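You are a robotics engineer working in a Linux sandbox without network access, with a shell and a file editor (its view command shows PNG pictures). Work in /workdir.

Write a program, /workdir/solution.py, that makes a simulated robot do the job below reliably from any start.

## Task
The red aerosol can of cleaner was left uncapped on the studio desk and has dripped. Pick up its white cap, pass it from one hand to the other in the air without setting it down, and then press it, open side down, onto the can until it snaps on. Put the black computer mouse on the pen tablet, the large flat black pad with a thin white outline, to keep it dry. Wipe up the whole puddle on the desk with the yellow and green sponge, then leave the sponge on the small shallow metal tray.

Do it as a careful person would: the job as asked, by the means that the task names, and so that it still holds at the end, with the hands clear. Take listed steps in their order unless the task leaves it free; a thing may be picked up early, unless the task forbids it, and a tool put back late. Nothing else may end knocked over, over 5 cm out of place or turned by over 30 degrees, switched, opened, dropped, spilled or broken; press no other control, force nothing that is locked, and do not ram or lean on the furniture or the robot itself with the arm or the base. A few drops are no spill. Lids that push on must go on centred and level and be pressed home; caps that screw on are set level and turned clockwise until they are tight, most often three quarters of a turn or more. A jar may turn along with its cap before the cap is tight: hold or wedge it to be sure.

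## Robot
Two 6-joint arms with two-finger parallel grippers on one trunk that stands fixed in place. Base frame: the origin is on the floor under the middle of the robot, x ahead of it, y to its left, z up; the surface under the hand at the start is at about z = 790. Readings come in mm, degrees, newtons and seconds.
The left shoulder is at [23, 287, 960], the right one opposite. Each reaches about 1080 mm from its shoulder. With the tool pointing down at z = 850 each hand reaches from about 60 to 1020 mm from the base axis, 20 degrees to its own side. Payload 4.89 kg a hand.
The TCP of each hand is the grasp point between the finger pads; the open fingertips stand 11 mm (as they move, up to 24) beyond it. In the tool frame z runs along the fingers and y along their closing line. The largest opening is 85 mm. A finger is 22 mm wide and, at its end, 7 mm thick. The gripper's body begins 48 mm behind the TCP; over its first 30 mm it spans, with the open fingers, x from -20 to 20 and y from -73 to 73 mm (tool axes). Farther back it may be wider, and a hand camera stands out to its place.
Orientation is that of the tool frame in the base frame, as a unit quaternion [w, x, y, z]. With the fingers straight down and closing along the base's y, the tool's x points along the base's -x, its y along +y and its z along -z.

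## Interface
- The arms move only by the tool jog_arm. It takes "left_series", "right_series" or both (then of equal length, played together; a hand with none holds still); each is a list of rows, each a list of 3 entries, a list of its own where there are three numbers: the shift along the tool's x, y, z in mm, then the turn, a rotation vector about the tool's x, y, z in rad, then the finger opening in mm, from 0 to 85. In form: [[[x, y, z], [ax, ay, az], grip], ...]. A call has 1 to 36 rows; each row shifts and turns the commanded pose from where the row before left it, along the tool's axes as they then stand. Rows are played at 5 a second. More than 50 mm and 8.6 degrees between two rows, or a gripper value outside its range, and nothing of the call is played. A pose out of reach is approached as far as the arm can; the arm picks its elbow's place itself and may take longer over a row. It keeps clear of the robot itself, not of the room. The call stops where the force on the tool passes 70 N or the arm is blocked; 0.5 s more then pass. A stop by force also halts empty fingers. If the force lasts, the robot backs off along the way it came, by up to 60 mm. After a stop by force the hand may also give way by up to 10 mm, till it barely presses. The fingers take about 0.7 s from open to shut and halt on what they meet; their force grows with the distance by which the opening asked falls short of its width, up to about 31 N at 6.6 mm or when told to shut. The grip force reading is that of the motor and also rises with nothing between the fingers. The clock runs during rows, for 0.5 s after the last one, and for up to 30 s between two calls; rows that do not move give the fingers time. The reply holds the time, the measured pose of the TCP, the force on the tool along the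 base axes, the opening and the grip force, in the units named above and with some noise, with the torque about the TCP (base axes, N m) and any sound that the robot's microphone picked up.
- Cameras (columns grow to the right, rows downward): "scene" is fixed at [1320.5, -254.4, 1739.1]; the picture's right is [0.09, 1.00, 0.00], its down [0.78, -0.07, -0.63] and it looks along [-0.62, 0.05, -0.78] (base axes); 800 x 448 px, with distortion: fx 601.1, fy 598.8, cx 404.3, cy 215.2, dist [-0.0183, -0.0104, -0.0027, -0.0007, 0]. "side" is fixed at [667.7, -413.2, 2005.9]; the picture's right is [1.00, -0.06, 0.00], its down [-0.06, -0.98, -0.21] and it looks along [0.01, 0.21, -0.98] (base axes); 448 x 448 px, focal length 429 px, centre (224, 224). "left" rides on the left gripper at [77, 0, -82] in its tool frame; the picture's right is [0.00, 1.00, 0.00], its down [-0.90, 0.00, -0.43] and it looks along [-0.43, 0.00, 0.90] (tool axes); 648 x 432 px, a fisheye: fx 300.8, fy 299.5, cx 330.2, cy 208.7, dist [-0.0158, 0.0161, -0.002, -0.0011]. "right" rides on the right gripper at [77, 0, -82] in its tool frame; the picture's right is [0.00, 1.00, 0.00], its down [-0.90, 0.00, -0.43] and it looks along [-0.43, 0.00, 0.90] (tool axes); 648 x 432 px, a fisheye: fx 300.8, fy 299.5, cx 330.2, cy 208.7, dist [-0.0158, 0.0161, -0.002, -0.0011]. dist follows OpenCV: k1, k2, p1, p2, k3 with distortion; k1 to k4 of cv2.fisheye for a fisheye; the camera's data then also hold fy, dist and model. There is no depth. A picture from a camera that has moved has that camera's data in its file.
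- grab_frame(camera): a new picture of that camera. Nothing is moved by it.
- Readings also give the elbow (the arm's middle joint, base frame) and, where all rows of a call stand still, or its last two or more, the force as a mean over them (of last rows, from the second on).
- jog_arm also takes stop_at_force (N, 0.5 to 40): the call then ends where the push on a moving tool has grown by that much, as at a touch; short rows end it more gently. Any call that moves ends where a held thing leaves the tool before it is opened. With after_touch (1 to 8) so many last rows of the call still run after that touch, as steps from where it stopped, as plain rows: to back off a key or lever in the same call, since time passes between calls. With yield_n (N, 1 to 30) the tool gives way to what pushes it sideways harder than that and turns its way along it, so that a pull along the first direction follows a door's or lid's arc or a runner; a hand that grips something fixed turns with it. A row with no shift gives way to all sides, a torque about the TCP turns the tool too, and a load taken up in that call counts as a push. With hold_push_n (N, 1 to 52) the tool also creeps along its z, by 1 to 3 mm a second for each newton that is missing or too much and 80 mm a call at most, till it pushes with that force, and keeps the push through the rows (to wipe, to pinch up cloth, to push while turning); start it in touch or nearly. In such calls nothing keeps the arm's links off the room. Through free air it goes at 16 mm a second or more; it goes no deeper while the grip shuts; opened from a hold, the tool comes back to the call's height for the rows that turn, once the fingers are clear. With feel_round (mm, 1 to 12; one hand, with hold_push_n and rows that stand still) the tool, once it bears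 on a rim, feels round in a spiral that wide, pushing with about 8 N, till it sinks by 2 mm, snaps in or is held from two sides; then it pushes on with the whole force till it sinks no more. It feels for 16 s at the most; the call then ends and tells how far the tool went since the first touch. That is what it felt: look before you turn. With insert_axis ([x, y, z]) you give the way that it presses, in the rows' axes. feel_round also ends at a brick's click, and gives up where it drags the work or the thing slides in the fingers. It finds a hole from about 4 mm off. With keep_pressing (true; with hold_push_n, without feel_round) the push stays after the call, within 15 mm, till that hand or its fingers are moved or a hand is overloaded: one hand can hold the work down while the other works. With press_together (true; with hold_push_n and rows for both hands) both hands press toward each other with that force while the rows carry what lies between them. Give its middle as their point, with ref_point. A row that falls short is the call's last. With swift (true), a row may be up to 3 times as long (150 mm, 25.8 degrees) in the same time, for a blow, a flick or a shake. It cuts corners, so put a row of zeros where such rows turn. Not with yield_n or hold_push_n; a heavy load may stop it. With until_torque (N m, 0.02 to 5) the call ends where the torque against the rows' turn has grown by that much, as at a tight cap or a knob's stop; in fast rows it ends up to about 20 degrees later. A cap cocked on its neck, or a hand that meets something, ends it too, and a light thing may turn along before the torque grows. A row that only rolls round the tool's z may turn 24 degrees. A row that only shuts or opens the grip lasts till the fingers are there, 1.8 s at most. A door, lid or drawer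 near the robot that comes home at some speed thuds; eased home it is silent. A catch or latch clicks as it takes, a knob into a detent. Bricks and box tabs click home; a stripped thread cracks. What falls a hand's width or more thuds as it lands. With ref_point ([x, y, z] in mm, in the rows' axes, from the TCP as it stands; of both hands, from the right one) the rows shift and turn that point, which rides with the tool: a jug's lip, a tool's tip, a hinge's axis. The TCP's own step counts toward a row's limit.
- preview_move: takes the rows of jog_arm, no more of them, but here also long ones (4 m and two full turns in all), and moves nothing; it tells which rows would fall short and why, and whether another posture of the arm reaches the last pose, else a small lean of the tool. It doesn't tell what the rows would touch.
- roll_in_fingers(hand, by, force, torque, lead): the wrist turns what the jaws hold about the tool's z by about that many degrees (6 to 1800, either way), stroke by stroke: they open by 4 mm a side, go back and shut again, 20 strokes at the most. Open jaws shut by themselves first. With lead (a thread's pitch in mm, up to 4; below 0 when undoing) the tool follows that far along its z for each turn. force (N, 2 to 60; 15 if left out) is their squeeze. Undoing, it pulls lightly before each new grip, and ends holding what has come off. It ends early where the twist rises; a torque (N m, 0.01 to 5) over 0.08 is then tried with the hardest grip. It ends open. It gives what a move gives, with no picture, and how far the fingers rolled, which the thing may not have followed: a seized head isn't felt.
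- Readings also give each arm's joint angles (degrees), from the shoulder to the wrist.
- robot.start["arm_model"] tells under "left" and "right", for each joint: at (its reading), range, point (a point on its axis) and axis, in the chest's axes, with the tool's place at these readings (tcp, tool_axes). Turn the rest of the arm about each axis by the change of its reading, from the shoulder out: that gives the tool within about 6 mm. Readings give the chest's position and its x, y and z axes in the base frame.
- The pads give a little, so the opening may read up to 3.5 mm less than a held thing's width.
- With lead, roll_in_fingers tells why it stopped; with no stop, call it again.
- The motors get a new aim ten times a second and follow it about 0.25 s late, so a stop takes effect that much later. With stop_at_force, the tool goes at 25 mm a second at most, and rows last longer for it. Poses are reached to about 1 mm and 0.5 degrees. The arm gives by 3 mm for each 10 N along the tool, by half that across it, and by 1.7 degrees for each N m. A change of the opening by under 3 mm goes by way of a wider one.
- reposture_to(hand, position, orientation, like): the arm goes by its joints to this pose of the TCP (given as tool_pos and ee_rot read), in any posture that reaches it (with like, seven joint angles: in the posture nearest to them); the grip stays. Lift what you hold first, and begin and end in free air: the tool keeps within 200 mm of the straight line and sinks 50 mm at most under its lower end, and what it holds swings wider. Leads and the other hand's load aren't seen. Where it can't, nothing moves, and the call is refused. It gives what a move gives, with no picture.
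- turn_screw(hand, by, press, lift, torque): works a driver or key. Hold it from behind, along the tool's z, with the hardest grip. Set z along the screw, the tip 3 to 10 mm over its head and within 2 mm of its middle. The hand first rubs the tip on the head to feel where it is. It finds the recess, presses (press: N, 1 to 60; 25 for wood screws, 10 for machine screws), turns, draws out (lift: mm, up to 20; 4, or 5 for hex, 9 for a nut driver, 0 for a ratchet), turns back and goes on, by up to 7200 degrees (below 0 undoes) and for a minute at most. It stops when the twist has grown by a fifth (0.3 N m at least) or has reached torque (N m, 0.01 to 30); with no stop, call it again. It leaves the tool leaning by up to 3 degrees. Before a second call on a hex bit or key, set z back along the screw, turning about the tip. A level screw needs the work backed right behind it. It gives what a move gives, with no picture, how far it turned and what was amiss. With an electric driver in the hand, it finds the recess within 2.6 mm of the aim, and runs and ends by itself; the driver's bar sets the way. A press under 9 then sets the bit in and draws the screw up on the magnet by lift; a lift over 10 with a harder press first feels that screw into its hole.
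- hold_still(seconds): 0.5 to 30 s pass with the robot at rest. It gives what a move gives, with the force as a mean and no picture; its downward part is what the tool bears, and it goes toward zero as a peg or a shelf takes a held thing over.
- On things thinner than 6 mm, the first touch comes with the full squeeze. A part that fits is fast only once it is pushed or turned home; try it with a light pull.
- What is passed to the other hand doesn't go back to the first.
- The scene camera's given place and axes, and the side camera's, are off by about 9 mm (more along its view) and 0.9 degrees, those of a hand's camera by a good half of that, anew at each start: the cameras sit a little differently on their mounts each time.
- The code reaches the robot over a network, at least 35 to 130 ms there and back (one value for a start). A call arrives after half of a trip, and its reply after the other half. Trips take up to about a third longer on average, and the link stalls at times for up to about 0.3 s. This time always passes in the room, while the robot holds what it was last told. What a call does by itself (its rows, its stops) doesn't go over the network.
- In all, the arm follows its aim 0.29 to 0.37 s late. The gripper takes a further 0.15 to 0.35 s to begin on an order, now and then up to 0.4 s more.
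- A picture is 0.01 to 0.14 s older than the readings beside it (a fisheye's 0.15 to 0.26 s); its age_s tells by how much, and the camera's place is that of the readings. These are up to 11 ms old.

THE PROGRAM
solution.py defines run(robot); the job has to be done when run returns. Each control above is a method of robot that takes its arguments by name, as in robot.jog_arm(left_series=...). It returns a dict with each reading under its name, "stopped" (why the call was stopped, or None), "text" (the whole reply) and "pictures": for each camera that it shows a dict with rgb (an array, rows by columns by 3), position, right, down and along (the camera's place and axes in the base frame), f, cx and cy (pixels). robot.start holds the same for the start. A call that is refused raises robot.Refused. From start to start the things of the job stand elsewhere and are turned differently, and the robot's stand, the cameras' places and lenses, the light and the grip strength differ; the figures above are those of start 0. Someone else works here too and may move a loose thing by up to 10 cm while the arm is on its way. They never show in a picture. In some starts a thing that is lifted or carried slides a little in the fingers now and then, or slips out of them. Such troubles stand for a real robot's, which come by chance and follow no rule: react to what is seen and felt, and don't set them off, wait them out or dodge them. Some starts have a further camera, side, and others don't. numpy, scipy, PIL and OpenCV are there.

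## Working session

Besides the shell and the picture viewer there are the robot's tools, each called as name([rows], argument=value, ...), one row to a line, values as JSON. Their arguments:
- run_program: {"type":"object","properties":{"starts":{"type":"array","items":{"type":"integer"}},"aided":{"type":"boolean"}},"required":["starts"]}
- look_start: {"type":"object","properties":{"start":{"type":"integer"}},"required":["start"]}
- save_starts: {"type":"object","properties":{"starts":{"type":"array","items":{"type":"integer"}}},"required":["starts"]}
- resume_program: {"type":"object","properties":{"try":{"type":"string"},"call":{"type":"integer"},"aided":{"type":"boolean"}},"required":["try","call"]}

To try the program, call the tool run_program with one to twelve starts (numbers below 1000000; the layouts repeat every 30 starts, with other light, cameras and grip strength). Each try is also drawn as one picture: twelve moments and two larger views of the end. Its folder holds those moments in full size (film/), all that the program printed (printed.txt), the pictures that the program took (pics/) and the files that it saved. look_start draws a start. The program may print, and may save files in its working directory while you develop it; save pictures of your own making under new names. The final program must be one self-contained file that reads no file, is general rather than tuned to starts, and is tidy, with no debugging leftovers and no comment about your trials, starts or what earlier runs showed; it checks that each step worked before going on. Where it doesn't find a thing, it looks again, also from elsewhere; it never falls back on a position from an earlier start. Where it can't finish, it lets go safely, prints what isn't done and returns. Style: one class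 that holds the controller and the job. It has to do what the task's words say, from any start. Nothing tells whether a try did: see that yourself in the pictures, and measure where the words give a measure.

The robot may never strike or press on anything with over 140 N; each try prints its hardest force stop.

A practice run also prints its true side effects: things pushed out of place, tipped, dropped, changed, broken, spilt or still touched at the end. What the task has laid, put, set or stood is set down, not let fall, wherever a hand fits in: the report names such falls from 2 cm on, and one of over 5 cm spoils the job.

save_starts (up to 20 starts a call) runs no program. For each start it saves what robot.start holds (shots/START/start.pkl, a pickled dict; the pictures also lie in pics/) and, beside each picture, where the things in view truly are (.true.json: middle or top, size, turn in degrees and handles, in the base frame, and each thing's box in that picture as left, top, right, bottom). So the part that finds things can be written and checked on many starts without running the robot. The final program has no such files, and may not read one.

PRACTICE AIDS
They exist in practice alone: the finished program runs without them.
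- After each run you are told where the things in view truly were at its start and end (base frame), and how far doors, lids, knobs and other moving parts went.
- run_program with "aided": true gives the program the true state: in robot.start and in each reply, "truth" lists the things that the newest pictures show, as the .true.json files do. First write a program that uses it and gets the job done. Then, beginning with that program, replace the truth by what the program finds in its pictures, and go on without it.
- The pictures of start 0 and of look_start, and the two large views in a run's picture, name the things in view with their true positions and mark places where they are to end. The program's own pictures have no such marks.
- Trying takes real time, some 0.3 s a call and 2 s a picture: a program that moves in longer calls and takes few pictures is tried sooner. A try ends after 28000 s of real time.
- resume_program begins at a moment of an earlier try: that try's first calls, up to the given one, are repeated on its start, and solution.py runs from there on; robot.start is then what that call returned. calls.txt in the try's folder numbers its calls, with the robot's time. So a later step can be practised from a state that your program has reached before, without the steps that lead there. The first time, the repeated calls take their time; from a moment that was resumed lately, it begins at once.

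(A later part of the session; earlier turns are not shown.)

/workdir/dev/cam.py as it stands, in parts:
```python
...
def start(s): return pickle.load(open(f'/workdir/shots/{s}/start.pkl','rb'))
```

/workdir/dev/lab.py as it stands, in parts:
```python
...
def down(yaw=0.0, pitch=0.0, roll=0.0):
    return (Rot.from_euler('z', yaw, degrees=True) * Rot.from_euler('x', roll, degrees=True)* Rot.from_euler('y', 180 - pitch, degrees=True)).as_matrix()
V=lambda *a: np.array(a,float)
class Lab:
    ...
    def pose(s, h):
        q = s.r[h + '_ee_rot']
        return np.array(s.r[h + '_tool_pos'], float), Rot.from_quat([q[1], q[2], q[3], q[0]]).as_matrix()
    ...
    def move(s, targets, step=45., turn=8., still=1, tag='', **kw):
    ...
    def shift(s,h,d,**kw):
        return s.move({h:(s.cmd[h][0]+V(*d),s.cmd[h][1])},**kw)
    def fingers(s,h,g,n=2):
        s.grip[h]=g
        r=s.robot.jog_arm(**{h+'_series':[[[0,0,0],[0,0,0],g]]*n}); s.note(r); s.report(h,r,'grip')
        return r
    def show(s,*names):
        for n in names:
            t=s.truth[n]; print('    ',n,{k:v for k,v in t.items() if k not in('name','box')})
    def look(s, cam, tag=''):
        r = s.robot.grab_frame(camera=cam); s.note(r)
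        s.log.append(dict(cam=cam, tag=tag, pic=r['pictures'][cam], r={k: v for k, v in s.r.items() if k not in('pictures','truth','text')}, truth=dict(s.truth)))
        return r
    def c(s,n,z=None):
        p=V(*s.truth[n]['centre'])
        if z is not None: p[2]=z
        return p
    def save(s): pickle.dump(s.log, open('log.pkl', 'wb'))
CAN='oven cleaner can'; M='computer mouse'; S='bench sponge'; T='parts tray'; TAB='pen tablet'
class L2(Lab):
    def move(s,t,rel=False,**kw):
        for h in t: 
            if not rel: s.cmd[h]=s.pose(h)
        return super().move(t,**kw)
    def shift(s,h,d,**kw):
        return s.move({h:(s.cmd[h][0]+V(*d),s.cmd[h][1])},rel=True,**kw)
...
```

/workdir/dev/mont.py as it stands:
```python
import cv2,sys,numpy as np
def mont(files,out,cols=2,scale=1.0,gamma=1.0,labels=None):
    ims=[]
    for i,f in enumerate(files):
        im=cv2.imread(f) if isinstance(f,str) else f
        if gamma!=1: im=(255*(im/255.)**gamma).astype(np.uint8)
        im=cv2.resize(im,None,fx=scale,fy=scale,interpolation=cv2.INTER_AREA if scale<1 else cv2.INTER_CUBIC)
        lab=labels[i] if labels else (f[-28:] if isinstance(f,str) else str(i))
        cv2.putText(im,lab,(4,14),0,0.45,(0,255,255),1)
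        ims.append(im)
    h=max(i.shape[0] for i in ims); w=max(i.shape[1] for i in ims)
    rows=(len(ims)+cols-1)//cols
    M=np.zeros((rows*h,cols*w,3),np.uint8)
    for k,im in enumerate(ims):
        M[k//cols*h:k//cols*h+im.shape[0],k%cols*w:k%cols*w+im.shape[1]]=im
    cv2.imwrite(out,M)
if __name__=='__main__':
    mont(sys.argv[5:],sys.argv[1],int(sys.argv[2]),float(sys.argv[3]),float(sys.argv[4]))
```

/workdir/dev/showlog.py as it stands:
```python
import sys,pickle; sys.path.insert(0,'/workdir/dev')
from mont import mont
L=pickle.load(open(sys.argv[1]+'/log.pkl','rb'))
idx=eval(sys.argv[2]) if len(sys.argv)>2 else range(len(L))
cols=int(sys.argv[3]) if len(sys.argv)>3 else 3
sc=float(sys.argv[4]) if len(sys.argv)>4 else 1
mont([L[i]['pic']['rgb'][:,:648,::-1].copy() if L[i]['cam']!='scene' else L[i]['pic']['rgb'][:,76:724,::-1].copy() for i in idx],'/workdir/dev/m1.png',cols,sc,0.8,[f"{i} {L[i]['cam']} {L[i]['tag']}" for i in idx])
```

```bash
cd /workdir; for s in 7 2; do sed -e "s/'size': [^]]*], //" -e "s/J \[[^]]*\]//" -e "s/err \[[^]]*\] \[[^]]*\]//" -e "s/T \[[^]]*\]//" -e "s/, 'foot.*//" -e "s/; the commanded.*//" -e "s/computer mouse {'centre'://" runs/006_start$s/printed.txt | awk '/^     /{printf "%s",$0;next}{printf "\n%s",$0}' | grep -E "====|grip|left the|tilt" | cut -c1-200 | head -$([ $s = 7 ] && echo 42 || echo 16); done
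```

```text
===== 810 0
grip left p [543.5 274.6 810.3]  F [-0.6, 0.1, -0.1]  open 73.1 25.7  None t 9.4 {}      [544.0, 275.0, 811.0], 'yaw': -147.0, 'tilt': 0
 left p [543.5 274.6 824.6]  F [-0.3, 0.0, -0.9]  open 73.1 26.0  None t 10.6 {}      [544.0, 275.0, 825.0], 'yaw': -147.0, 'tilt': 0
 left p [543.5 274.6 884.1]  F [0.6, 0.3, -0.4]  open 0.0 18.9  stopped in row 3 (left hand): the held thing left the tool      [543.0, 275.0, 811.0], 'yaw': -149.0, 'tilt': 0
grip left p [543.5 274.6 884. ]  F [0.7, -0.1, -0.1]  open 85.1 0.0  None t 14.8 {}      [543.0, 275.0, 811.0], 'yaw': -149.0, 'tilt': 0
===== 810 0
grip left p [542.5 274.2 811.4]  F [-0.5, -0.8, -0.3]  open 72.9 26.0  None t 21.6 {}      [543.0, 274.0, 811.0], 'yaw': -149.0, 'tilt': 0
 left p [543.3 273.6 825.8]  F [-0.1, -0.1, -1.5]  open 72.9 26.0  None t 22.8 {}      [543.0, 274.0, 826.0], 'yaw': -149.0, 'tilt': 0
 left p [543.3 273.4 886.7]  F [-0.7, 0.1, -1.5]  open 72.9 25.9  None t 24.2 {}      [543.0, 274.0, 886.0], 'yaw': -149.0, 'tilt': 0
 left p [603.7 233.8 886.8]  F [0.1, -0.2, -0.8]  open 72.9 25.7  None t 25.8 {}      [603.0, 234.0, 886.0], 'yaw': -149.0, 'tilt': 0
 left p [543.2 274.5 886.1]  F [0.0, -0.3, -1.6]  open 72.9 25.7  None t 27.4 {}      [543.0, 275.0, 886.0], 'yaw': -149.0, 'tilt': 0
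 left p [543.9 274.5 811.2]  F [0.0, -0.5, 0.6]  open 72.9 26.2  stopped in row 2 (left hand): the force on the tool changed by as much as was asked      [544.0, 275.0, 811.0], 'yaw': -149.0, 'tilt': 
grip left p [543.8 274.5 811.2]  F [-0.3, -0.2, 0.0]  open 85.2 0.0  None t 32.0 {}      [543.0, 275.0, 811.0], 'yaw': -149.0, 'tilt': 0
===== 807 0
grip left p [542.9 275.5 807.1]  F [-0.5, 0.6, 0.3]  open 73.8 25.6  None t 38.4 {}      [543.0, 275.0, 811.0], 'yaw': -149.0, 'tilt': 0
 left p [542.8 275.6 822. ]  F [0.3, -0.8, 1.3]  open 69.9 16.3  None t 39.7 {}      [543.0, 275.0, 811.0], 'yaw': -148.0, 'tilt': 0
 left p [541.9 275.7 881.8]  F [0.0, 0.0, 0.1]  open 0.0 20.9  stopped in row 3 (left hand): the held thing left the tool      [549.0, 278.0, 811.0], 'yaw': -147.0, 'tilt': 0
grip left p [541.9 275.7 881.9]  F [-0.4, 0.3, -0.2]  open 85.1 0.0  None t 43.8 {}      [549.0, 278.0, 811.0], 'yaw': -147.0, 'tilt': 0
===== 813 0
grip left p [548.8 277.9 812.6]  F [-0.7, 1.5, 3.2]  open 72.5 25.8  None t 50.6 {}      [549.0, 278.0, 811.0], 'yaw': -147.0, 'tilt': 0
 left p [549.1 278.4 826.7]  F [0.4, -1.0, -1.3]  open 72.5 25.2  None t 51.8 {}      [549.0, 278.0, 825.0], 'yaw': -147.0, 'tilt': 0
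 left p [549.6 278.  886.5]  F [0.2, 0.5, -0.7]  open 72.5 26.3  None t 53.2 {}      [549.0, 278.0, 885.0], 'yaw': -147.0, 'tilt': 0
 left p [609.3 237.5 887.1]  F [-0.4, 0.0, -0.7]  open 72.5 25.1  None t 54.8 {}      [609.0, 238.0, 885.0], 'yaw': -147.0, 'tilt': 0
 left p [549.9 277.2 887. ]  F [0.0, 0.4, -1.6]  open 72.5 25.3  None t 56.4 {}      [550.0, 277.0, 885.0], 'yaw': -147.0, 'tilt': 0
 left p [549.5 277.6 812.7]  F [0.8, -0.6, 0.8]  open 72.5 25.7  stopped in row 2 (left hand): the force on the tool changed by as much as was asked      [550.0, 278.0, 811.0], 'yaw': -147.0, 'tilt': 
grip left p [549.5 277.6 812.7]  F [0.4, 0.2, 0.7]  open 85.4 0.0  None t 61.0 {}      [550.0, 278.0, 811.0], 'yaw': -147.0, 'tilt': 0
===== 817 0
grip left p [550.  277.9 816.2]  F [-0.1, 0.3, 0.4]  open 71.6 25.8  None t 67.6 {}      [550.0, 278.0, 811.0], 'yaw': -147.0, 'tilt': 0
 left p [549.5 278.3 830.6]  F [-0.2, -0.8, -0.9]  open 71.6 26.3  None t 68.8 {}      [549.0, 279.0, 825.0], 'yaw': -147.0, 'tilt': 0
 left p [549.8 277.9 890.6]  F [-0.4, -0.5, -1.1]  open 71.6 26.0  None t 70.2 {}      [550.0, 278.0, 886.0], 'yaw': -147.0, 'tilt': 0
 left p [610.4 237.9 890.6]  F [0.7, -0.5, 0.5]  open 0.1 21.3  stopped in row 4 (left hand): the held thing left the tool      [582.0, 257.0, 811.0], 'yaw': -147.0, 'tilt': 0
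grip left p [610.4 237.9 890.6]  F [0.8, 0.2, -0.1]  open 84.7 0.1  None t 74.5 {}      [582.0, 257.0, 811.0], 'yaw': -147.0, 'tilt': 0
===== 810 68
grip left p [581.3 256.3 810.4]  F [-0.8, -1.0, 0.1]  open 73.2 15.1  None t 81.9 {}      [582.0, 256.0, 811.0], 'yaw': -147.0, 'tilt': 0
 left p [581.6 255.7 824.7]  F [-0.3, 0.3, -0.8]  open 72.0 13.2  None t 83.1 {}      [582.0, 256.0, 822.0], 'yaw': -147.0, 'tilt': 0
 left p [581.5 255.9 884.9]  F [-0.8, -0.5, -1.5]  open 72.0 13.0  None t 84.5 {}      [582.0, 256.0, 882.0], 'yaw': -147.0, 'tilt': 0
 left p [641.8 216.1 884.5]  F [-0.3, -0.4, -1.5]  open 72.0 12.9  None t 86.1 {}      [642.0, 216.0, 882.0], 'yaw': -147.0, 'tilt': 0
 left p [581.5 256.6 884.2]  F [0.9, -0.3, -1.8]  open 72.0 12.5  None t 87.7 {}      [582.0, 256.0, 881.0], 'yaw': -147.0, 'tilt': 0
 left p [581.  256.3 813.7]  F [0.1, -0.9, 0.6]  open 72.0 13.1  stopped in row 1 (left hand): the force on the tool changed by as much as was asked      [581.0, 256.0, 811.0], 'yaw': -147.0, 'tilt': 
grip left p [580.9 256.4 813.7]  F [-0.6, 0.3, -0.1]  open 85.3 0.1  None t 92.2 {}      [581.0, 256.0, 811.0], 'yaw': -147.0, 'tilt': 0
===== 810 0
grip left p [610.1 275.8 809.7]  F [0.2, 0.2, -0.8]  open 73.2 28.8  None t 10.1 {}      [610.0, 277.0, 811.0], 'yaw': 172.0, 'tilt': 0
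 left p [610.  275.9 823.8]  F [0.2, -0.9, -1.1]  open 73.2 28.5  None t 11.2 {}      [610.0, 277.0, 825.0], 'yaw': 172.0, 'tilt': 0
 left p [608.9 278.2 884.1]  F [0.0, 0.0, -0.7]  open 73.2 28.5  None t 12.6 {}      [609.0, 279.0, 885.0], 'yaw': 172.0, 'tilt': 0
 left p [669.9 235.8 882.4]  F [0.8, 0.9, -1.1]  open 73.2 28.6  None t 14.2 {}      [670.0, 237.0, 884.0], 'yaw': 172.0, 'tilt': 0
 left p [610.3 276.3 882.8]  F [1.2, 0.2, -1.8]  open 73.2 29.2  None t 15.7 {}      [611.0, 277.0, 884.0], 'yaw': 172.0, 'tilt': 0
 left p [610.7 276.1 809.5]  F [0.0, 0.2, 0.7]  open 73.2 28.9  stopped in row 2 (left hand): the force on the tool changed by as much as was asked      [611.0, 277.0, 811.0], 'yaw': 172.0, 'tilt': 0
grip left p [610.6 276.1 809.6]  F [0.1, -0.5, 0.1]  open 85.2 0.1  None t 20.2 {}      [611.0, 277.0, 811.0], 'yaw': 172.0, 'tilt': 0
===== 810 0
grip left p [610.9 277.4 810. ]  F [-0.4, 0.5, 0.5]  open 73.2 28.7  None t 26.5 {}      [611.0, 277.0, 811.0], 'yaw': 172.0, 'tilt': 0
 left p [610.5 277.5 824.7]  F [0.0, 0.1, -1.2]  open 73.2 28.5  None t 27.7 {}      [610.0, 277.0, 826.0], 'yaw': 172.0, 'tilt': 0
 left p [610.  276.3 883.8]  F [0.0, 0.0, -1.1]  open 73.2 29.2  None t 29.0 {}      [610.0, 276.0, 885.0], 'yaw': 172.0, 'tilt': 0
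 left p [671.4 237.3 883.6]  F [0.0, 0.0, -0.9]  open 73.2 28.7  None t 30.6 {}      [671.0, 237.0, 885.0], 'yaw': 172.0, 'tilt': 0
 left p [611.7 277.5 884.5]  F [0.3, 0.0, -1.0]  open 73.2 29.0  None t 32.1 {}      [612.0, 277.0, 886.0], 'yaw': 172.0, 'tilt': 0
 left p [611.3 277.3 810. ]  F [0.2, 0.3, 0.2]  open 73.2 28.9  stopped in row 2 (left hand): the force on the tool changed by as much as was asked      [611.0, 277.0, 811.0], 'yaw': 172.0, 'tilt': 0
grip left p [611.3 277.3 810. ]  F [0.1, -0.3, -0.2]  open 85.2 0.2  None t 36.9 {}      [611.0, 277.0, 811.0], 'yaw': 172.0, 'tilt': 0
```

```bash
cd /workdir; grep -c "left the tool" runs/006_start2/printed.txt; cat > solution.py <<'E'
import sys; sys.path.insert(0,'/workdir/dev')
from lab import *
def run(robot):
    j=L2(robot)
    cap=j.c('lid'); can=j.c(CAN)
    yaw=np.degrees(np.arctan2(*(can-cap)[1::-1]))
    j.move({'left':(j.c('lid',1050),down(yaw)),'right':(V(520,-330,1100),down(20,45))})
    j.move({'left':(j.c('lid',880),down(yaw))})
    j.move({'left':(j.c('lid',838),down(yaw))})
    j.fingers('left',0)
    az=20; d=V(np.cos(np.radians(az)),np.sin(np.radians(az)),0)
    H=V(cap[0],cap[1],1070)
    j.move({'left':(H,down(yaw))})
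    j.move({'left':(H,down(az-90)),'right':(H-90*d-V(0,0,26),down(az,90))}); j.look('left','hand');j.look('right','pre'); j.show('lid')
    j.move({'right':(H-6*d-V(0,0,26),down(az,90))},step=20); j.look('right','in'); j.look('left','in');j.look('scene','in'); j.look('side','in'); j.show('lid')
    j.fingers('right',0); j.show('lid')
    j.fingers('left',72); j.show('lid')
    j.shift('left',(0,0,70)); j.look('right','own'); j.look('left','above'); j.show('lid')
    p,R=j.pose('right'); off=R.T@(j.c('lid')-p); print('off',off)
    j.move({'left':(j.c(CAN,1090)+V(0,110,0),down(-90,0))})
    for dx,dy,tilt in ((0,0,0),(3,0,0),(0,5,0),(-7,0,0),(0,-10,0),(0,0,6),(0,0,-12)):
        print('=====',dx,dy,tilt)
        R=down(az,90+tilt)
        for z in (1030,1010):
            j.move({'right':(j.c(CAN,z)+V(dx,dy,0)-R@off,R)})
            if z==1030 and dx==dy==tilt==0: j.look('right','above can'); j.look('left','above can')
        j.show('lid',CAN)
        r=j.shift('right',(0,0,-34),stop_at_force=2.5,step=4); j.show('lid',CAN)
        j.look('right',str((dx,dy,tilt)))
        j.shift('right',(0,0,50),step=10); j.show('lid',CAN)
        p,R=j.pose('right'); off=R.T@(j.c('lid')-p); print('off',off)
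        if r.get('heard'): break
    j.save()
E
```

```text
0
```

run_program(starts=[0], aided=true)

```text
start 0: the program ran to its end; ended at 79 s after 56 calls; force stops 0; side effects: polish aerosol/cap is still touched; bench sponge was laid on the spill, not wiped over it; picture: runs/007_start0/film.png
truly, at the start (base frame, mm): lid middle [630.0, -130.0, 816.0], turned -90.0 degrees; oven cleaner can middle [773.0, -84.0, 887.0], turned -177.0 degrees; computer mouse middle [572.0, 170.0, 811.0], turned 3.0 degrees; pen tablet middle [790.0, -440.0, 794.0], turned -87.0 degrees; bench sponge middle [771.0, 183.0, 806.0]; parts tray middle [590.0, -433.0, 797.0], turned -71.0 degrees; stage piano g sharp seven key middle [527.0, -303.0, 736.0], turned to -0.0 degrees (shut 0.0, open 3.0); stage piano a sharp seven key middle [527.0, -329.0, 736.0], turned to -0.0 degrees (shut 0.0, open 3.0); stage piano f sharp seven key middle [527.0, -277.0, 736.0], turned to -0.0 degrees (shut 0.0, open 3.0); stage piano d sharp seven key middle [527.0, -234.0, 736.0], turned to -0.0 degrees (shut 0.0, open 3.0); stage piano c sharp seven key middle [527.0, -206.0, 736.0], turned to -0.0 degrees (shut 0.0, open 3.0); stage piano c eight key middle [500.0, -362.0, 728.0], turned to -0.0 degrees (shut 0.0, open 3.0); stage piano a seven key middle [489.0, -316.0, 728.0], turned to -0.0 degrees (shut 0.0, open 3.0); stage piano g seven key middle [489.0, -290.0, 728.0], turned to -0.0 degrees (shut 0.0, open 3.0); stage piano b seven key middle [490.0, -341.0, 728.0], turned to -0.0 degrees (shut 0.0, open 3.0); stage piano f seven key middle [490.0, -265.0, 728.0], turned to -0.0 degrees (shut 0.0, open 3.0)
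truly, at the end (base frame, mm): lid middle [777.0, -85.0, 1035.0], turned -178.0 degrees; oven cleaner can middle [777.0, -83.0, 887.0], turned -177.0 degrees; computer mouse middle [572.0, 170.0, 811.0], turned 3.0 degrees; pen tablet middle [790.0, -440.0, 794.0], turned -87.0 degrees; bench sponge middle [771.0, 183.0, 806.0]; parts tray middle [590.0, -433.0, 797.0], turned -71.0 degrees; workstation g six key middle [927.0, -84.0, 854.0], turned to -0.0 degrees (shut 0.0, open 3.0); workstation a six key middle [927.0, -109.0, 854.0], turned to -0.0 degrees (shut 0.0, open 3.0); workstation f six key middle [928.0, -59.0, 854.0], turned to -0.0 degrees (shut 0.0, open 3.0); workstation b six key middle [928.0, -134.0, 854.0], turned to -0.0 degrees (shut 0.0, open 3.0); workstation e six key middle [929.0, -40.0, 854.0], turned to -0.0 degrees (shut 0.0, open 3.0); workstation d six key middle [929.0, -14.0, 854.0], turned to -0.0 degrees (shut 0.0, open 3.0); workstation c seven key middle [937.0, -155.0, 854.0], turned to -0.0 degrees (shut 0.0, open 3.0); workstation c six key middle [929.0, 11.0, 854.0], turned to -0.0 degrees (shut 0.0, open 3.0); workstation g sharp six key middle [964.0, -97.0, 861.0], turned to -0.0 degrees (shut 0.0, open 3.0); workstation f sharp six key middle [964.0, -70.0, 861.0], turned to -0.0 degrees (shut 0.0, open 3.0)
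truly, parts that move: stage piano g sharp seven key turns from 0 (shut) to 3 (open) degrees: -0 at the start, -0 to -0 on the way, -0 at the end; stage piano a sharp seven key turns from 0 (shut) to 3 (open) degrees: -0 at the start, -0 to -0 on the way, -0 at the end; stage piano f sharp seven key turns from 0 (shut) to 3 (open) degrees: -0 at the start, -0 to -0 on the way, -0 at the end; stage piano d sharp seven key turns from 0 (shut) to 3 (open) degrees: -0 at the start, -0 to -0 on the way, -0 at the end; stage piano c sharp seven key turns from 0 (shut) to 3 (open) degrees: -0 at the start, -0 to -0 on the way, -0 at the end; stage piano c eight key turns from 0 (shut) to 3 (open) degrees: -0 at the start, -0 to -0 on the way, -0 at the end; stage piano a seven key turns from 0 (shut) to 3 (open) degrees: -0 at the start, -0 to -0 on the way, -0 at the end; stage piano g seven key turns from 0 (shut) to 3 (open) degrees: -0 at the start, -0 to -0 on the way, -0 at the end
  lid {'centre': [776.0, -84.0, 1039.0], 'size': [57.0, 57.0, 52.0], 'yaw': -178.0, 'tilt': 7, 'foot_top_z': [1008.0, 1069.0]}
     oven cleaner can {'centre': [777.0, -83.0, 887.0], 'size': [57.0, 57.0, 195.0], 'yaw': -177.0, 'tilt': 0, 'foot_top_z': [790.0, 985.0]}
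off [-2.3   0.25  6.61]
===== 0 0 -12
 right p [ 770.9  -86.  1029.6] err [ 0.34 -0.39  0.48] [ 0.12 -0.35  0.06] F [-0.2, 1.3, -0.4] T [-0.02, 0.0, 0.01] open 56.3 30.7 J [13.2, 39.4, 0.0, 102.3, 220.1, 83.2, -1.4] None t 72.9 {'hardest press of base, trunk or arm so far': '79 N', 'stops so far': 1}
 right p [ 770.8  -84.8 1010.5] err [0.24 0.81 1.38] [0.14 0.07 0.14] F [0.5, 0.2, -0.3] T [-0.01, 0.01, 0.0] open 56.3 30.9 J [13.3, 41.3, 0.0, 102.3, 221.6, 83.3, -1.2] None t 74.0 {'hardest press of base, trunk or arm so far': '79 N', 'stops so far': 1}
     lid {'centre': [777.0, -82.0, 1011.0], 'size': [57.0, 57.0, 52.0], 'yaw': -178.0, 'tilt': 12, 'foot_top_z': [978.0, 1044.0]}
     oven cleaner can {'centre': [777.0, -83.0, 887.0], 'size': [57.0, 57.0, 195.0], 'yaw': -177.0, 'tilt': 0, 'foot_top_z': [790.0, 985.0]}
 right p [770.3 -86.4 985.2] err [-0.26 -0.79 10.08] [0.14 0.07 0.14] F [0.5, 0.3, 0.7] T [-0.01, -0.03, -0.01] open 56.3 30.4 J [13.2, 44.1, 0.0, 102.5, 224.6, 83.2, -1.3] stopped in row 11 (right hand): the force on the tool changed by as much as was asked; the commanded pose now lies on the row's line, as far along as the tool got t 76.7 {'hardest press of base, trunk or arm so far': '79 N', 'stops so far': 1, 'stopped in row 11 (right hand)': "the force on the tool changed by as much as was asked; the commanded pose now lies on the row's line, as far along as the tool got"}
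     lid {'centre': [777.0, -84.0, 986.0], 'size': [57.0, 57.0, 52.0], 'yaw': -178.0, 'tilt': 11, 'foot_top_z': [953.0, 1018.0]}
     oven cleaner can {'centre': [774.0, -84.0, 888.0], 'size': [57.0, 57.0, 195.0], 'yaw': -177.0, 'tilt': 2, 'foot_top_z': [790.0, 987.0]}
 right p [ 770.5  -87.4 1034.1] err [ 0.2 -1.  -1.1] [0. 0. 0.] F [-0.4, 0.5, 0.2] T [0.01, 0.01, 0.04] open 56.3 31.0 J [13.1, 38.6, 0.0, 102.5, 219.0, 83.1, -1.3] None t 79.3 {'hardest press of base, trunk or arm so far': '79 N', 'stops so far': 1}
     lid {'centre': [777.0, -85.0, 1035.0], 'size': [57.0, 57.0, 52.0], 'yaw': -178.0, 'tilt': 11, 'foot_top_z': [1002.0, 1067.0]}
     oven cleaner can {'centre': [777.0, -83.0, 887.0], 'size': [57.0, 57.0, 195.0], 'yaw': -177.0, 'tilt': 0, 'foot_top_z': [790.0, 985.0]}
off [-2.32  0.02  6.59]
```

```bash
cd /workdir; cat > dev/pp.sh <<'E'
sed -e "s/'size': [^]]*], //" -e "s/J \[[^]]*\]//" -e "s/err \[[^]]*\] \[[^]]*\]//" -e "s/T \[[^]]*\]//" -e "s/, 'foot.*//" -e "s/; the commanded.*\(t [0-9.]*\) {[^}]*\(heard[^}]*\)}/ \2/" -e "s/; the commanded.*//" -e "s/the force on the tool changed by as much as was asked/touch/" -e "s/{'centre'://" -e "s/oven cleaner //" $1/printed.txt | awk '/^     /{printf "%s",$0;next}{printf "\n%s",$0}' | tr -s ' '
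E
sh dev/pp.sh runs/007_start0 | cut -c1-260;  python3 dev/showlog.py runs/007_start0 "range(len(L))" 5 0.7
```

```text
 left p [ 628.6 -127.9 1049.5] F [0.5, 0.0, 0.0] open 84.8 0.0 None t 3.1 {}
 right p [ 519.8 -329.3 1099.4] F [-0.7, 0.8, 0.2] open 85.2 0.1 None t 3.1 {}
 left p [ 632.4 -134.4 879.9] F [0.9, 0.5, -0.3] open 84.8 0.1 None t 5.1 {}
 left p [ 629.7 -128.5 839.1] F [-0.9, -0.4, -0.3] open 84.8 0.1 None t 6.4 {}
grip left p [ 629.6 -128.5 839.2] F [-0.3, -0.2, -0.5] open 57.1 31.0 None t 8.6 {}
 left p [ 630.1 -128.9 1070.1] F [-0.3, -0.4, -0.2] open 57.1 29.7 None t 11.2 {}
 left p [ 630.9 -131. 1069. ] F [-0.2, -0.1, -0.3] open 57.1 30.5 None t 15.4 {}
 right p [ 544.3 -162.1 1043.6] F [0.4, -0.5, -0.8] open 85.2 0.1 None t 15.4 {} lid [631.0, -131.0, 1046.0], 'yaw': -178.0, 'tilt': 0
 right p [ 625.1 -132.3 1043.7] F [-0.4, 0.0, 0.2] open 85.2 0.0 None t 17.8 {} lid [631.0, -131.0, 1046.0], 'yaw': -178.0, 'tilt': 0
grip right p [ 624.9 -132.8 1043.9] F [-1.0, -0.5, -0.2] open 56.3 30.5 None t 20.3 {} lid [631.0, -131.0, 1046.0], 'yaw': -178.0, 'tilt': 0
grip left p [ 631. -130.9 1068.9] F [-0.3, -0.5, 0.5] open 72.7 0.0 None t 21.8 {} lid [631.0, -130.0, 1046.0], 'yaw': -178.0, 'tilt': 0
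 left p [ 630. -130.1 1138.3] F [-0.1, -0.1, 0.5] open 72.7 0.1 None t 23.2 {} lid [631.0, -130.0, 1046.0], 'yaw': -178.0, 'tilt': 0
off [-2.11 0.47 6.56]
 left p [ 775.2 27.3 1092.2] F [0.3, -0.5, -0.1] open 72.7 0.1 None t 25.8 {}
===== 0 0 0
 right p [ 765. -85.3 1027.5] F [0.4, -0.6, -0.5] open 56.3 31.2 None t 27.8 {}
 right p [ 767.1 -85.4 1007.8] F [0.3, 0.6, 0.0] open 56.3 30.6 None t 29.1 {} lid [773.0, -83.0, 1010.0], 'yaw': -178.0, 'tilt': 0 can [773.0, -84.0, 887.0], 'yaw': -177.0, 'tilt': 0
 right p [769. -87. 979.] F [-0.6, 0.8, 1.3] open 56.3 30.9 stopped in row 13 (right hand): touch lid [775.0, -85.0, 981.0], 'yaw': -178.0, 'tilt': 0 can [775.0, -85.0, 888.0], 'yaw': -177.0, 'tilt': 0
 right p [ 770.2 -86.3 1029.1] F [0.4, -0.5, 0.7] open 56.3 30.6 None t 34.7 {} lid [776.0, -84.0, 1031.0], 'yaw': -178.0, 'tilt': 0 can [775.0, -84.0, 887.0], 'yaw': -177.0, 'tilt': 0
off [-1.9 0.16 6.24]
===== 3 0 0
 right p [ 770.8 -86.3 1027.9] F [-0.5, 0.0, -0.1] open 56.3 30.9 None t 35.7 {}
 right p [ 774.5 -85.4 1008. ] F [0.6, -0.5, 0.0] open 56.3 30.7 None t 36.8 {} lid [780.0, -83.0, 1010.0], 'yaw': -178.0, 'tilt': 0 can [775.0, -84.0, 887.0], 'yaw': -177.0, 'tilt': 0
 right p [773.2 -87.1 979.7] F [-0.3, 0.5, 0.4] open 56.3 30.4 stopped in row 12 (right hand): touch lid [779.0, -85.0, 982.0], 'yaw': -178.0, 'tilt': 0 can [778.0, -85.0, 888.0], 'yaw': -177.0, 'tilt': 1
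 right p [ 772.4 -86.1 1029.6] F [0.5, 0.5, 0.1] open 56.3 30.6 None t 42.2 {} lid [778.0, -84.0, 1032.0], 'yaw': -178.0, 'tilt': 0 can [777.0, -84.0, 887.0], 'yaw': -177.0, 'tilt': 0
off [-2.4 0.04 5.98]
===== 0 5 0
 right p [ 770.5 -81.7 1026.8] F [-0.7, 0.0, -0.2] open 56.3 30.5 None t 43.2 {}
 right p [ 772.7 -80.9 1009.5] F [1.0, 0.8, -0.3] open 56.3 30.9 None t 44.3 {} lid [779.0, -79.0, 1011.0], 'yaw': -178.0, 'tilt': 0 can [777.0, -84.0, 887.0], 'yaw': -177.0, 'tilt': 0
 right p [772.1 -81.5 979.6] F [-0.4, -0.3, 1.3] open 56.3 30.7 stopped in row 12 (right hand): touch lid [778.0, -79.0, 982.0], 'yaw': -178.0, 'tilt': 0 can [778.0, -81.0, 888.0], 'yaw': -177.0, 'tilt': 1
 right p [ 772.5 -81.7 1029.1] F [0.6, -0.2, 0.2] open 56.3 30.8 None t 49.8 {} lid [779.0, -79.0, 1031.0], 'yaw': -178.0, 'tilt': 0 can [777.0, -82.0, 888.0], 'yaw': -177.0, 'tilt': 1
off [-1.9 0.29 7.03]
===== -7 0 0
 right p [ 763.5 -84.5 1028. ] F [0.0, -1.1, 0.3] open 56.3 31.0 None t 50.8 {}
 right p [ 763.8 -84.3 1007.4] F [0.4, -0.5, -0.7] open 56.3 30.8 None t 51.9 {} lid [770.0, -82.0, 1009.0], 'yaw': -178.0, 'tilt': 0 can [777.0, -82.0, 888.0], 'yaw': -177.0, 'tilt': 1
 right p [762.2 -85.5 993.6] F [-0.8, 0.0, 0.2] open 56.3 31.1 stopped in row 9 (right hand): touch lid [768.0, -83.0, 996.0], 'yaw': -178.0, 'tilt': 0 can [777.0, -83.0, 887.0], 'yaw': -177.0, 'tilt': 0
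 right p [ 764.6 -85.6 1043.6] F [-0.3, 0.4, -0.9] open 56.3 31.0 None t 56.7 {} lid [771.0, -83.0, 1045.0], 'yaw': -178.0, 'tilt': 0 can [777.0, -83.0, 887.0], 'yaw': -177.0, 'tilt': 0
off [-1.43 0.31 6.9 ]
===== 0 -10 0
 right p [ 769.5 -93.7 1029. ] F [-0.5, -0.2, 0.2] open 56.3 31.2 None t 57.7 {}
 right p [ 770.3 -95.3 1008.5] F [-0.7, 0.2, -0.2] open 56.3 31.1 None t 58.8 {} lid [776.0, -93.0, 1011.0], 'yaw': -178.0, 'tilt': 1 can [777.0, -83.0, 887.0], 'yaw': -177.0, 'tilt': 0
 right p [769.9 -95.9 993.8] F [0.0, -0.8, 0.4] open 56.3 30.3 stopped in row 8 (right hand): touch lid [776.0, -93.0, 996.0], 'yaw': -178.0, 'tilt': 1 can [777.0, -83.0, 887.0], 'yaw': -177.0, 'tilt': 0
 right p [ 769.7 -95.5 1043.4] F [-0.2, 0.6, 0.1] open 56.3 30.8 None t 63.5 {} lid [776.0, -93.0, 1045.0], 'yaw': -178.0, 'tilt': 1 can [777.0, -83.0, 887.0], 'yaw': -177.0, 'tilt': 0
off [-1.58 0.19 6.78]
===== 0 0 6
 right p [ 771.7 -85.4 1027. ] F [-0.3, 0.5, -0.6] open 56.3 30.6 None t 64.7 {}
 right p [ 771.2 -85.2 1008.3] F [0.3, -0.5, -0.2] open 56.3 30.9 None t 65.9 {} lid [777.0, -83.0, 1011.0], 'yaw': -178.0, 'tilt': 7 can [777.0, -83.0, 887.0], 'yaw': -177.0, 'tilt': 0
 right p [769.9 -87. 987.7] F [0.1, -1.3, -0.7] open 56.3 30.6 stopped in row 12 (right hand): the arm was blocked (forearm on something outside) lid [776.0, -85.0, 991.0], 'yaw': -178.0, 'tilt': 8 can [777.0, -83.0, 887.0], 'yaw': -177.0, 'tilt': 0
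 right p [ 770.2 -86.4 1035.9] F [-0.4, -0.7, -0.1] open 56.3 30.7 None t 71.3 {'the right forearm leant on something, up to 29 N': '', 'hardest press of base, trunk or arm so far': '79 N', 'stops so far': 1} lid [776.0, -84.0, 1039.0], 'yaw': -178.0, 'tilt': 
off [-2.3 0.25 6.61]
===== 0 0 -12
 right p [ 770.9 -86. 1029.6] F [-0.2, 1.3, -0.4] open 56.3 30.7 None t 72.9 {'hardest press of base, trunk or arm so far': '79 N', 'stops so far': 1}
 right p [ 770.8 -84.8 1010.5] F [0.5, 0.2, -0.3] open 56.3 30.9 None t 74.0 {'hardest press of base, trunk or arm so far': '79 N', 'stops so far': 1} lid [777.0, -82.0, 1011.0], 'yaw': -178.0, 'tilt': 12 can [777.0, -83.0, 887.0], 'yaw': -177.0, 'tilt': 0
 right p [770.3 -86.4 985.2] F [0.5, 0.3, 0.7] open 56.3 30.4 stopped in row 11 (right hand): touch lid [777.0, -84.0, 986.0], 'yaw': -178.0, 'tilt': 11 can [774.0, -84.0, 888.0], 'yaw': -177.0, 'tilt': 2
 right p [ 770.5 -87.4 1034.1] F [-0.4, 0.5, 0.2] open 56.3 31.0 None t 79.3 {'hardest press of base, trunk or arm so far': '79 N', 'stops so far': 1} lid [777.0, -85.0, 1035.0], 'yaw': -178.0, 'tilt': 11 can [777.0, -83.0, 887.0], 'yaw': -177.0, 'tilt': 0
off [-2.32 0.02 6.59]
```

View /workdir/dev/m1.png

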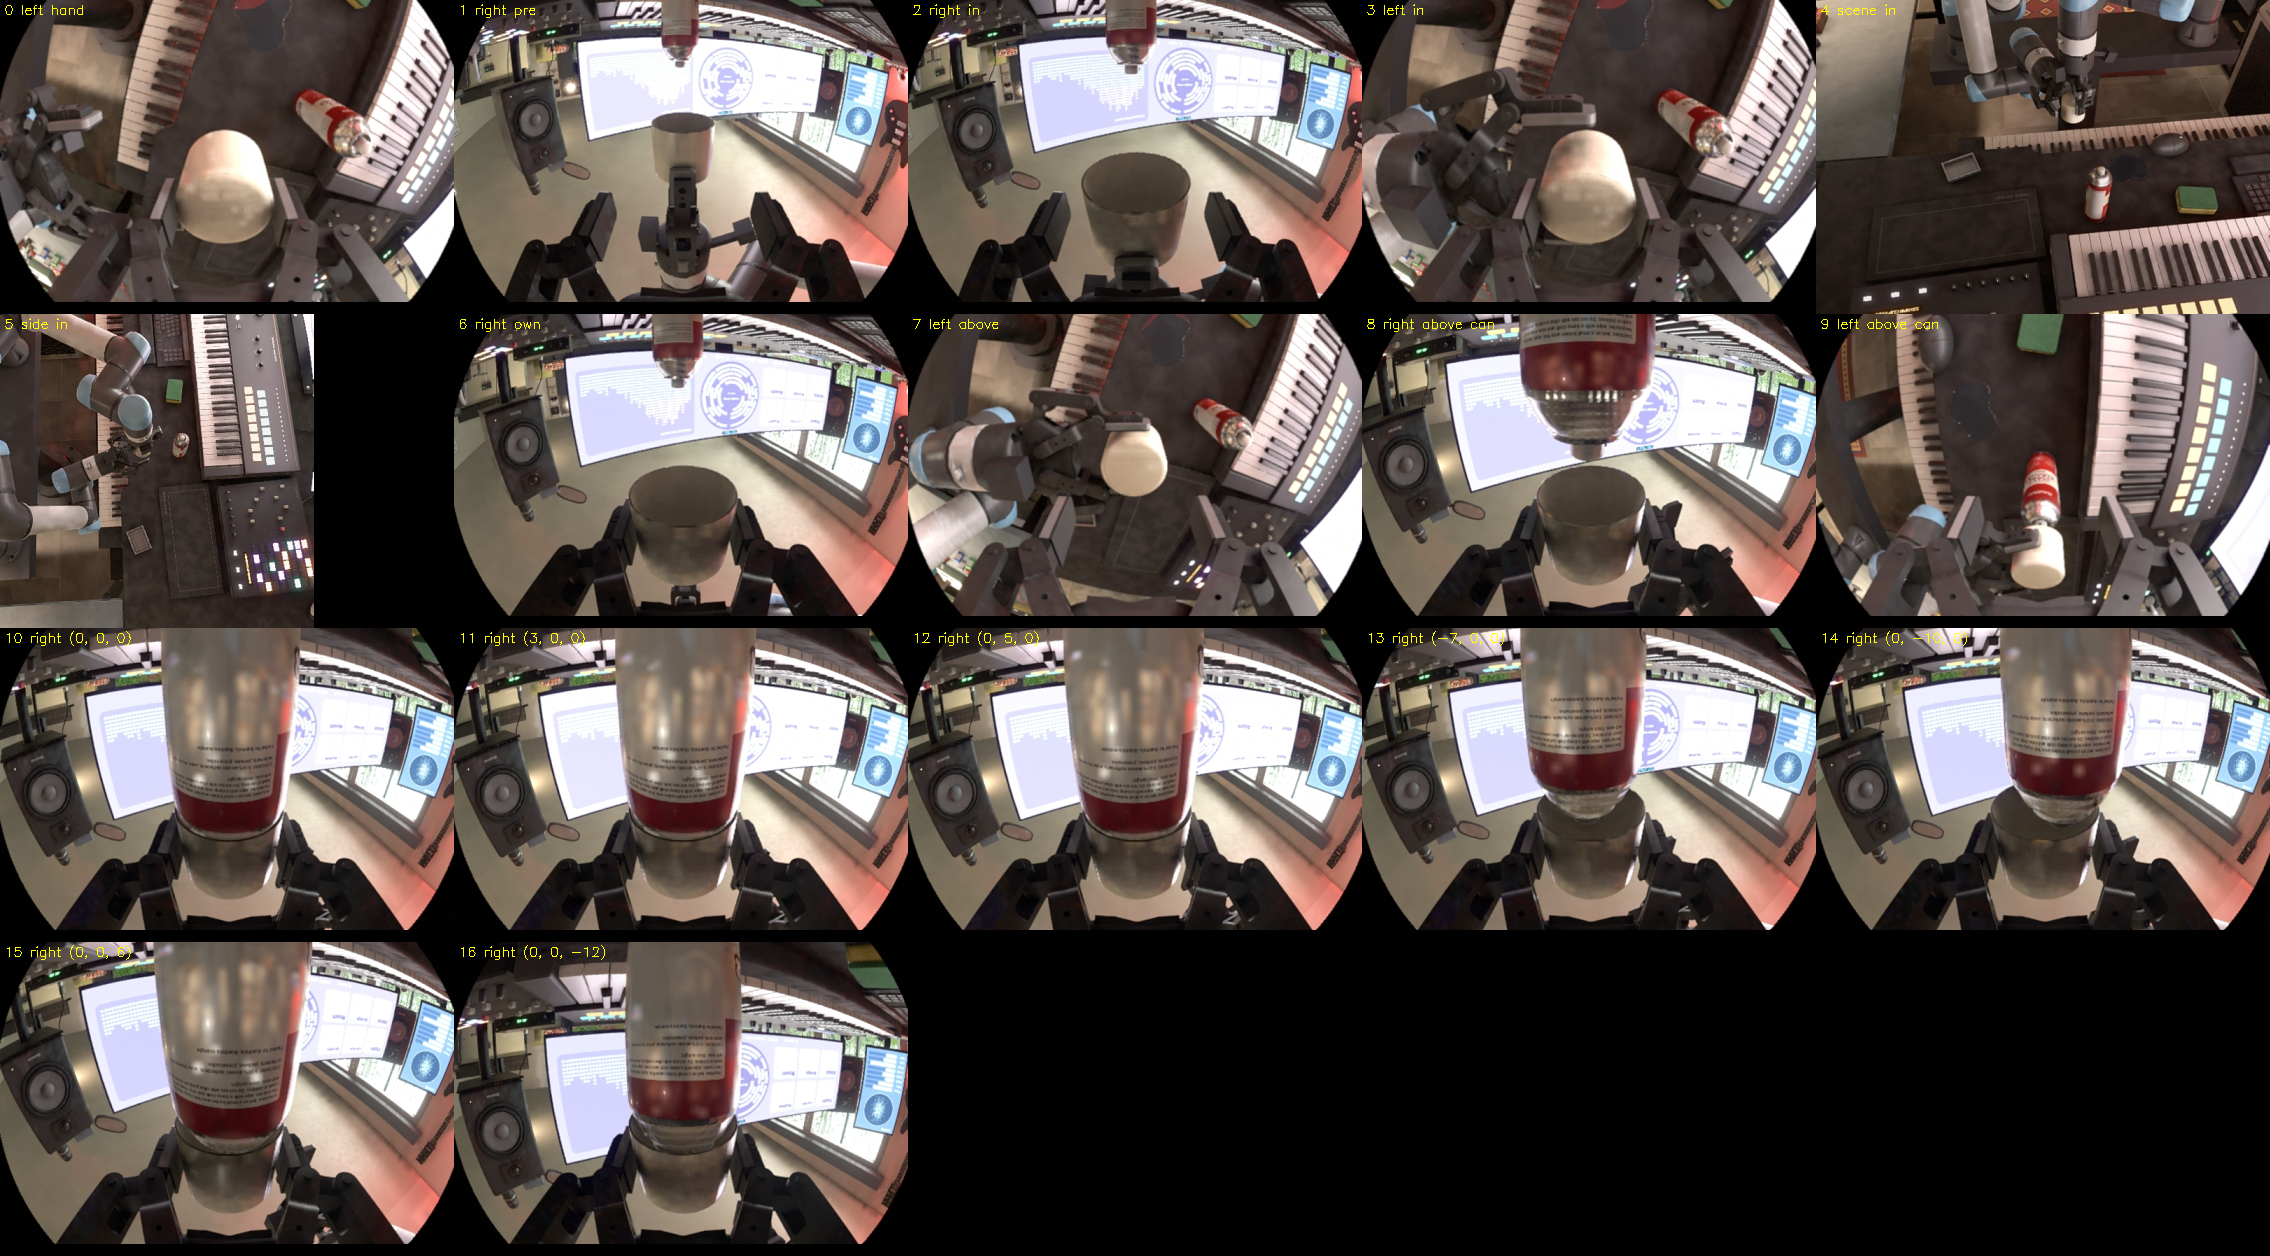

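```bash
cd /workdir; grep -n "blocked" runs/007_start0/printed.txt | cut -c1-400; python3 - <<'E'
import pickle,numpy as np,re
from scipy.spatial.transform import Rotation as Rot
np.set_printoptions(suppress=True,precision=1)
st=pickle.load(open('shots/0/start.pkl','rb')); m=st['arm_model']['right']
def fk(q):
    R=np.eye(3); t=np.zeros(3); pts=[]
    for a0,p,ax,a in zip(m['at'],m['point'],m['axis'],q):
        p=np.array(p); pts.append(R@p+t)
        Q=Rot.from_rotvec(np.array(ax)*np.radians(a-a0)).as_matrix()
        t=t+R@(p-Q@p); R=R@Q
    pts.append(R@m['tcp']+t)
    return np.array(pts)+[0,0,960]
for l in open('runs/007_start0/printed.txt'):
    if 'blocked' in l:
        print(fk(eval(re.search(r'J (\[[^]]*\])',l).group(1))))
print(fk([13.1, 52.4, 0.0, 100.6, 241.3, 83.1, -0.2]))
E
ls runs/007_start0/film runs/005_start7/film
```

```text
85: right p [769.9 -87.  987.7] err [-0.98 -1.58 13.98] [ 0.38 -1.18  0.15] F [0.1, -1.3, -0.7] T [0.0, 0.04, -0.01] open 56.3 30.6 J [13.1, 55.7, 0.0, 95.2, 248.2, 83.0, 0.9] stopped in row 12 (right hand): the arm was blocked (forearm on something outside); the commanded pose is now the measured one t 68.8 {'the right forearm leant on something, up to 80 N': '', 'hardest press of base, trunk or 
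[[  60.  -420.   960. ]
 [  28.7 -285.6  960. ]
 [  28.7 -285.6  960. ]
 [ 400.3 -333.6 1199.5]
 [ 586.1 -290.4  857. ]
 [ 557.3 -166.8  857. ]
 [ 638.  -135.5  968.7]
 [ 770.3  -86.9  986.6]]
[[  60.  -420.   960. ]
 [  28.7 -285.6  960. ]
 [  28.7 -285.6  960. ]
 [ 386.3 -336.9 1219.4]
 [ 559.7 -296.5  870. ]
 [ 530.9 -172.9  870. ]
 [ 627.7 -138.   967. ]
 [ 761.1  -89.5  962.8]]
runs/005_start7/film:
00_0s.png
01_8s.png
02_26s.png
03_32s.png
04_47s.png
05_51s.png
06_57s.png
07_63s.png
08_74s.png
09_80s.png
10_86s.png
11_86s.png

runs/007_start0/film:
00_0s.png
01_5s.png
02_18s.png
03_18s.png
04_23s.png
05_35s.png
06_40s.png
07_54s.png
08_61s.png
09_69s.png
10_79s.png
11_79s.png
```

View /workdir/runs/007_start0/film.png

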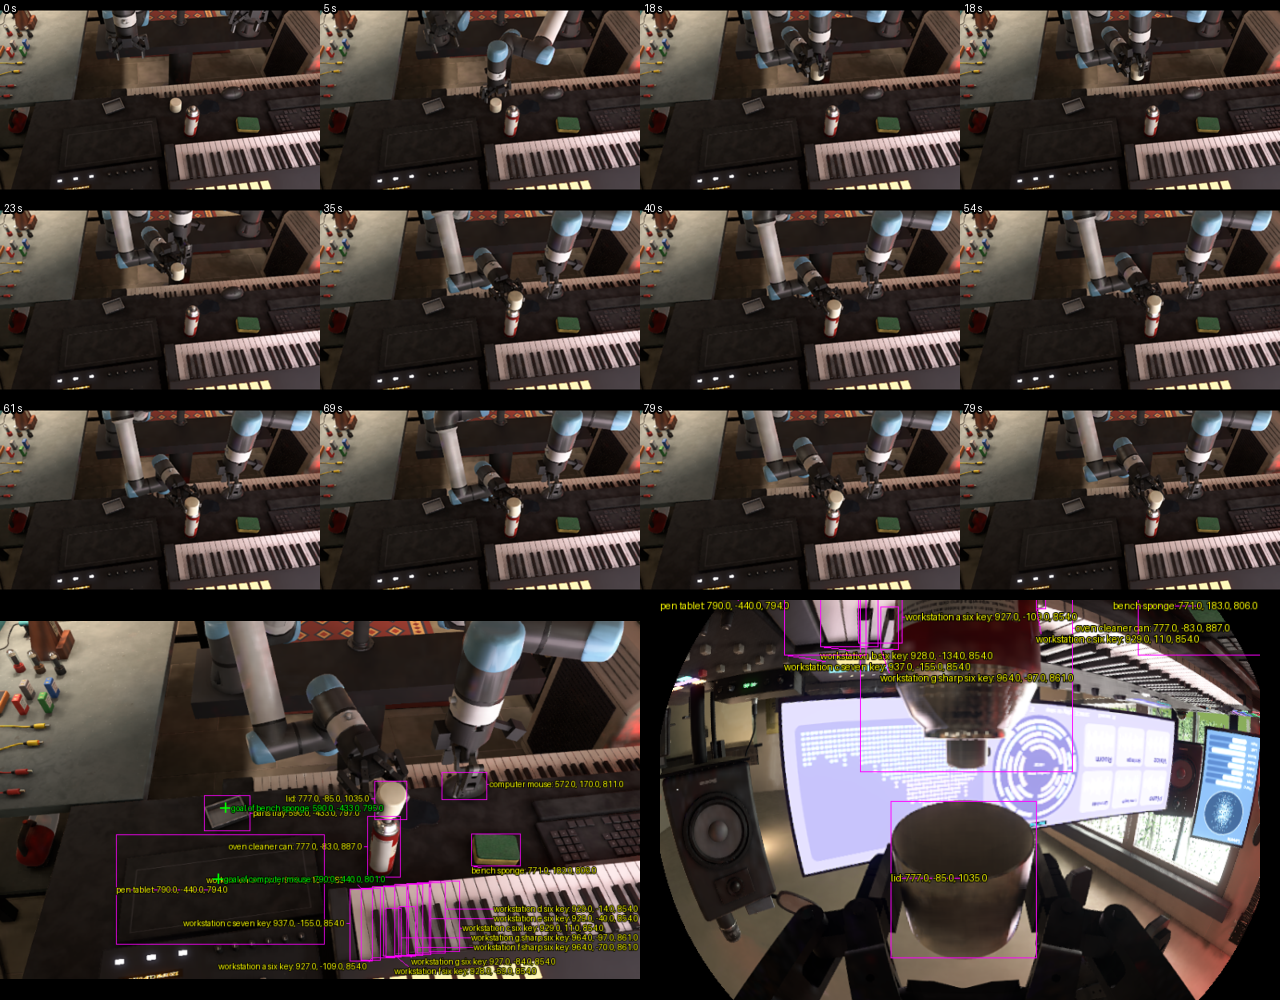

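```bash
cd /workdir; python3 - <<'E'
import cv2,sys,numpy as np
sys.path.insert(0,'dev'); from mont import mont
a=cv2.imread('runs/007_start0/film/09_69s.png'); b=cv2.imread('runs/005_start7/film/04_47s.png'); c=cv2.imread('shots/3/pics/000_scene.png'); d=cv2.imread('shots/12/pics/000_scene.png')
print(a.shape,b.shape)
mont([a[0:320,220:620],b[0:320,220:620],c[0:320,400:800],d[0:320,400:800]],'dev/m1.png',2,2,0.65)
E
```

```text
(400, 640, 3) (400, 640, 3)
```

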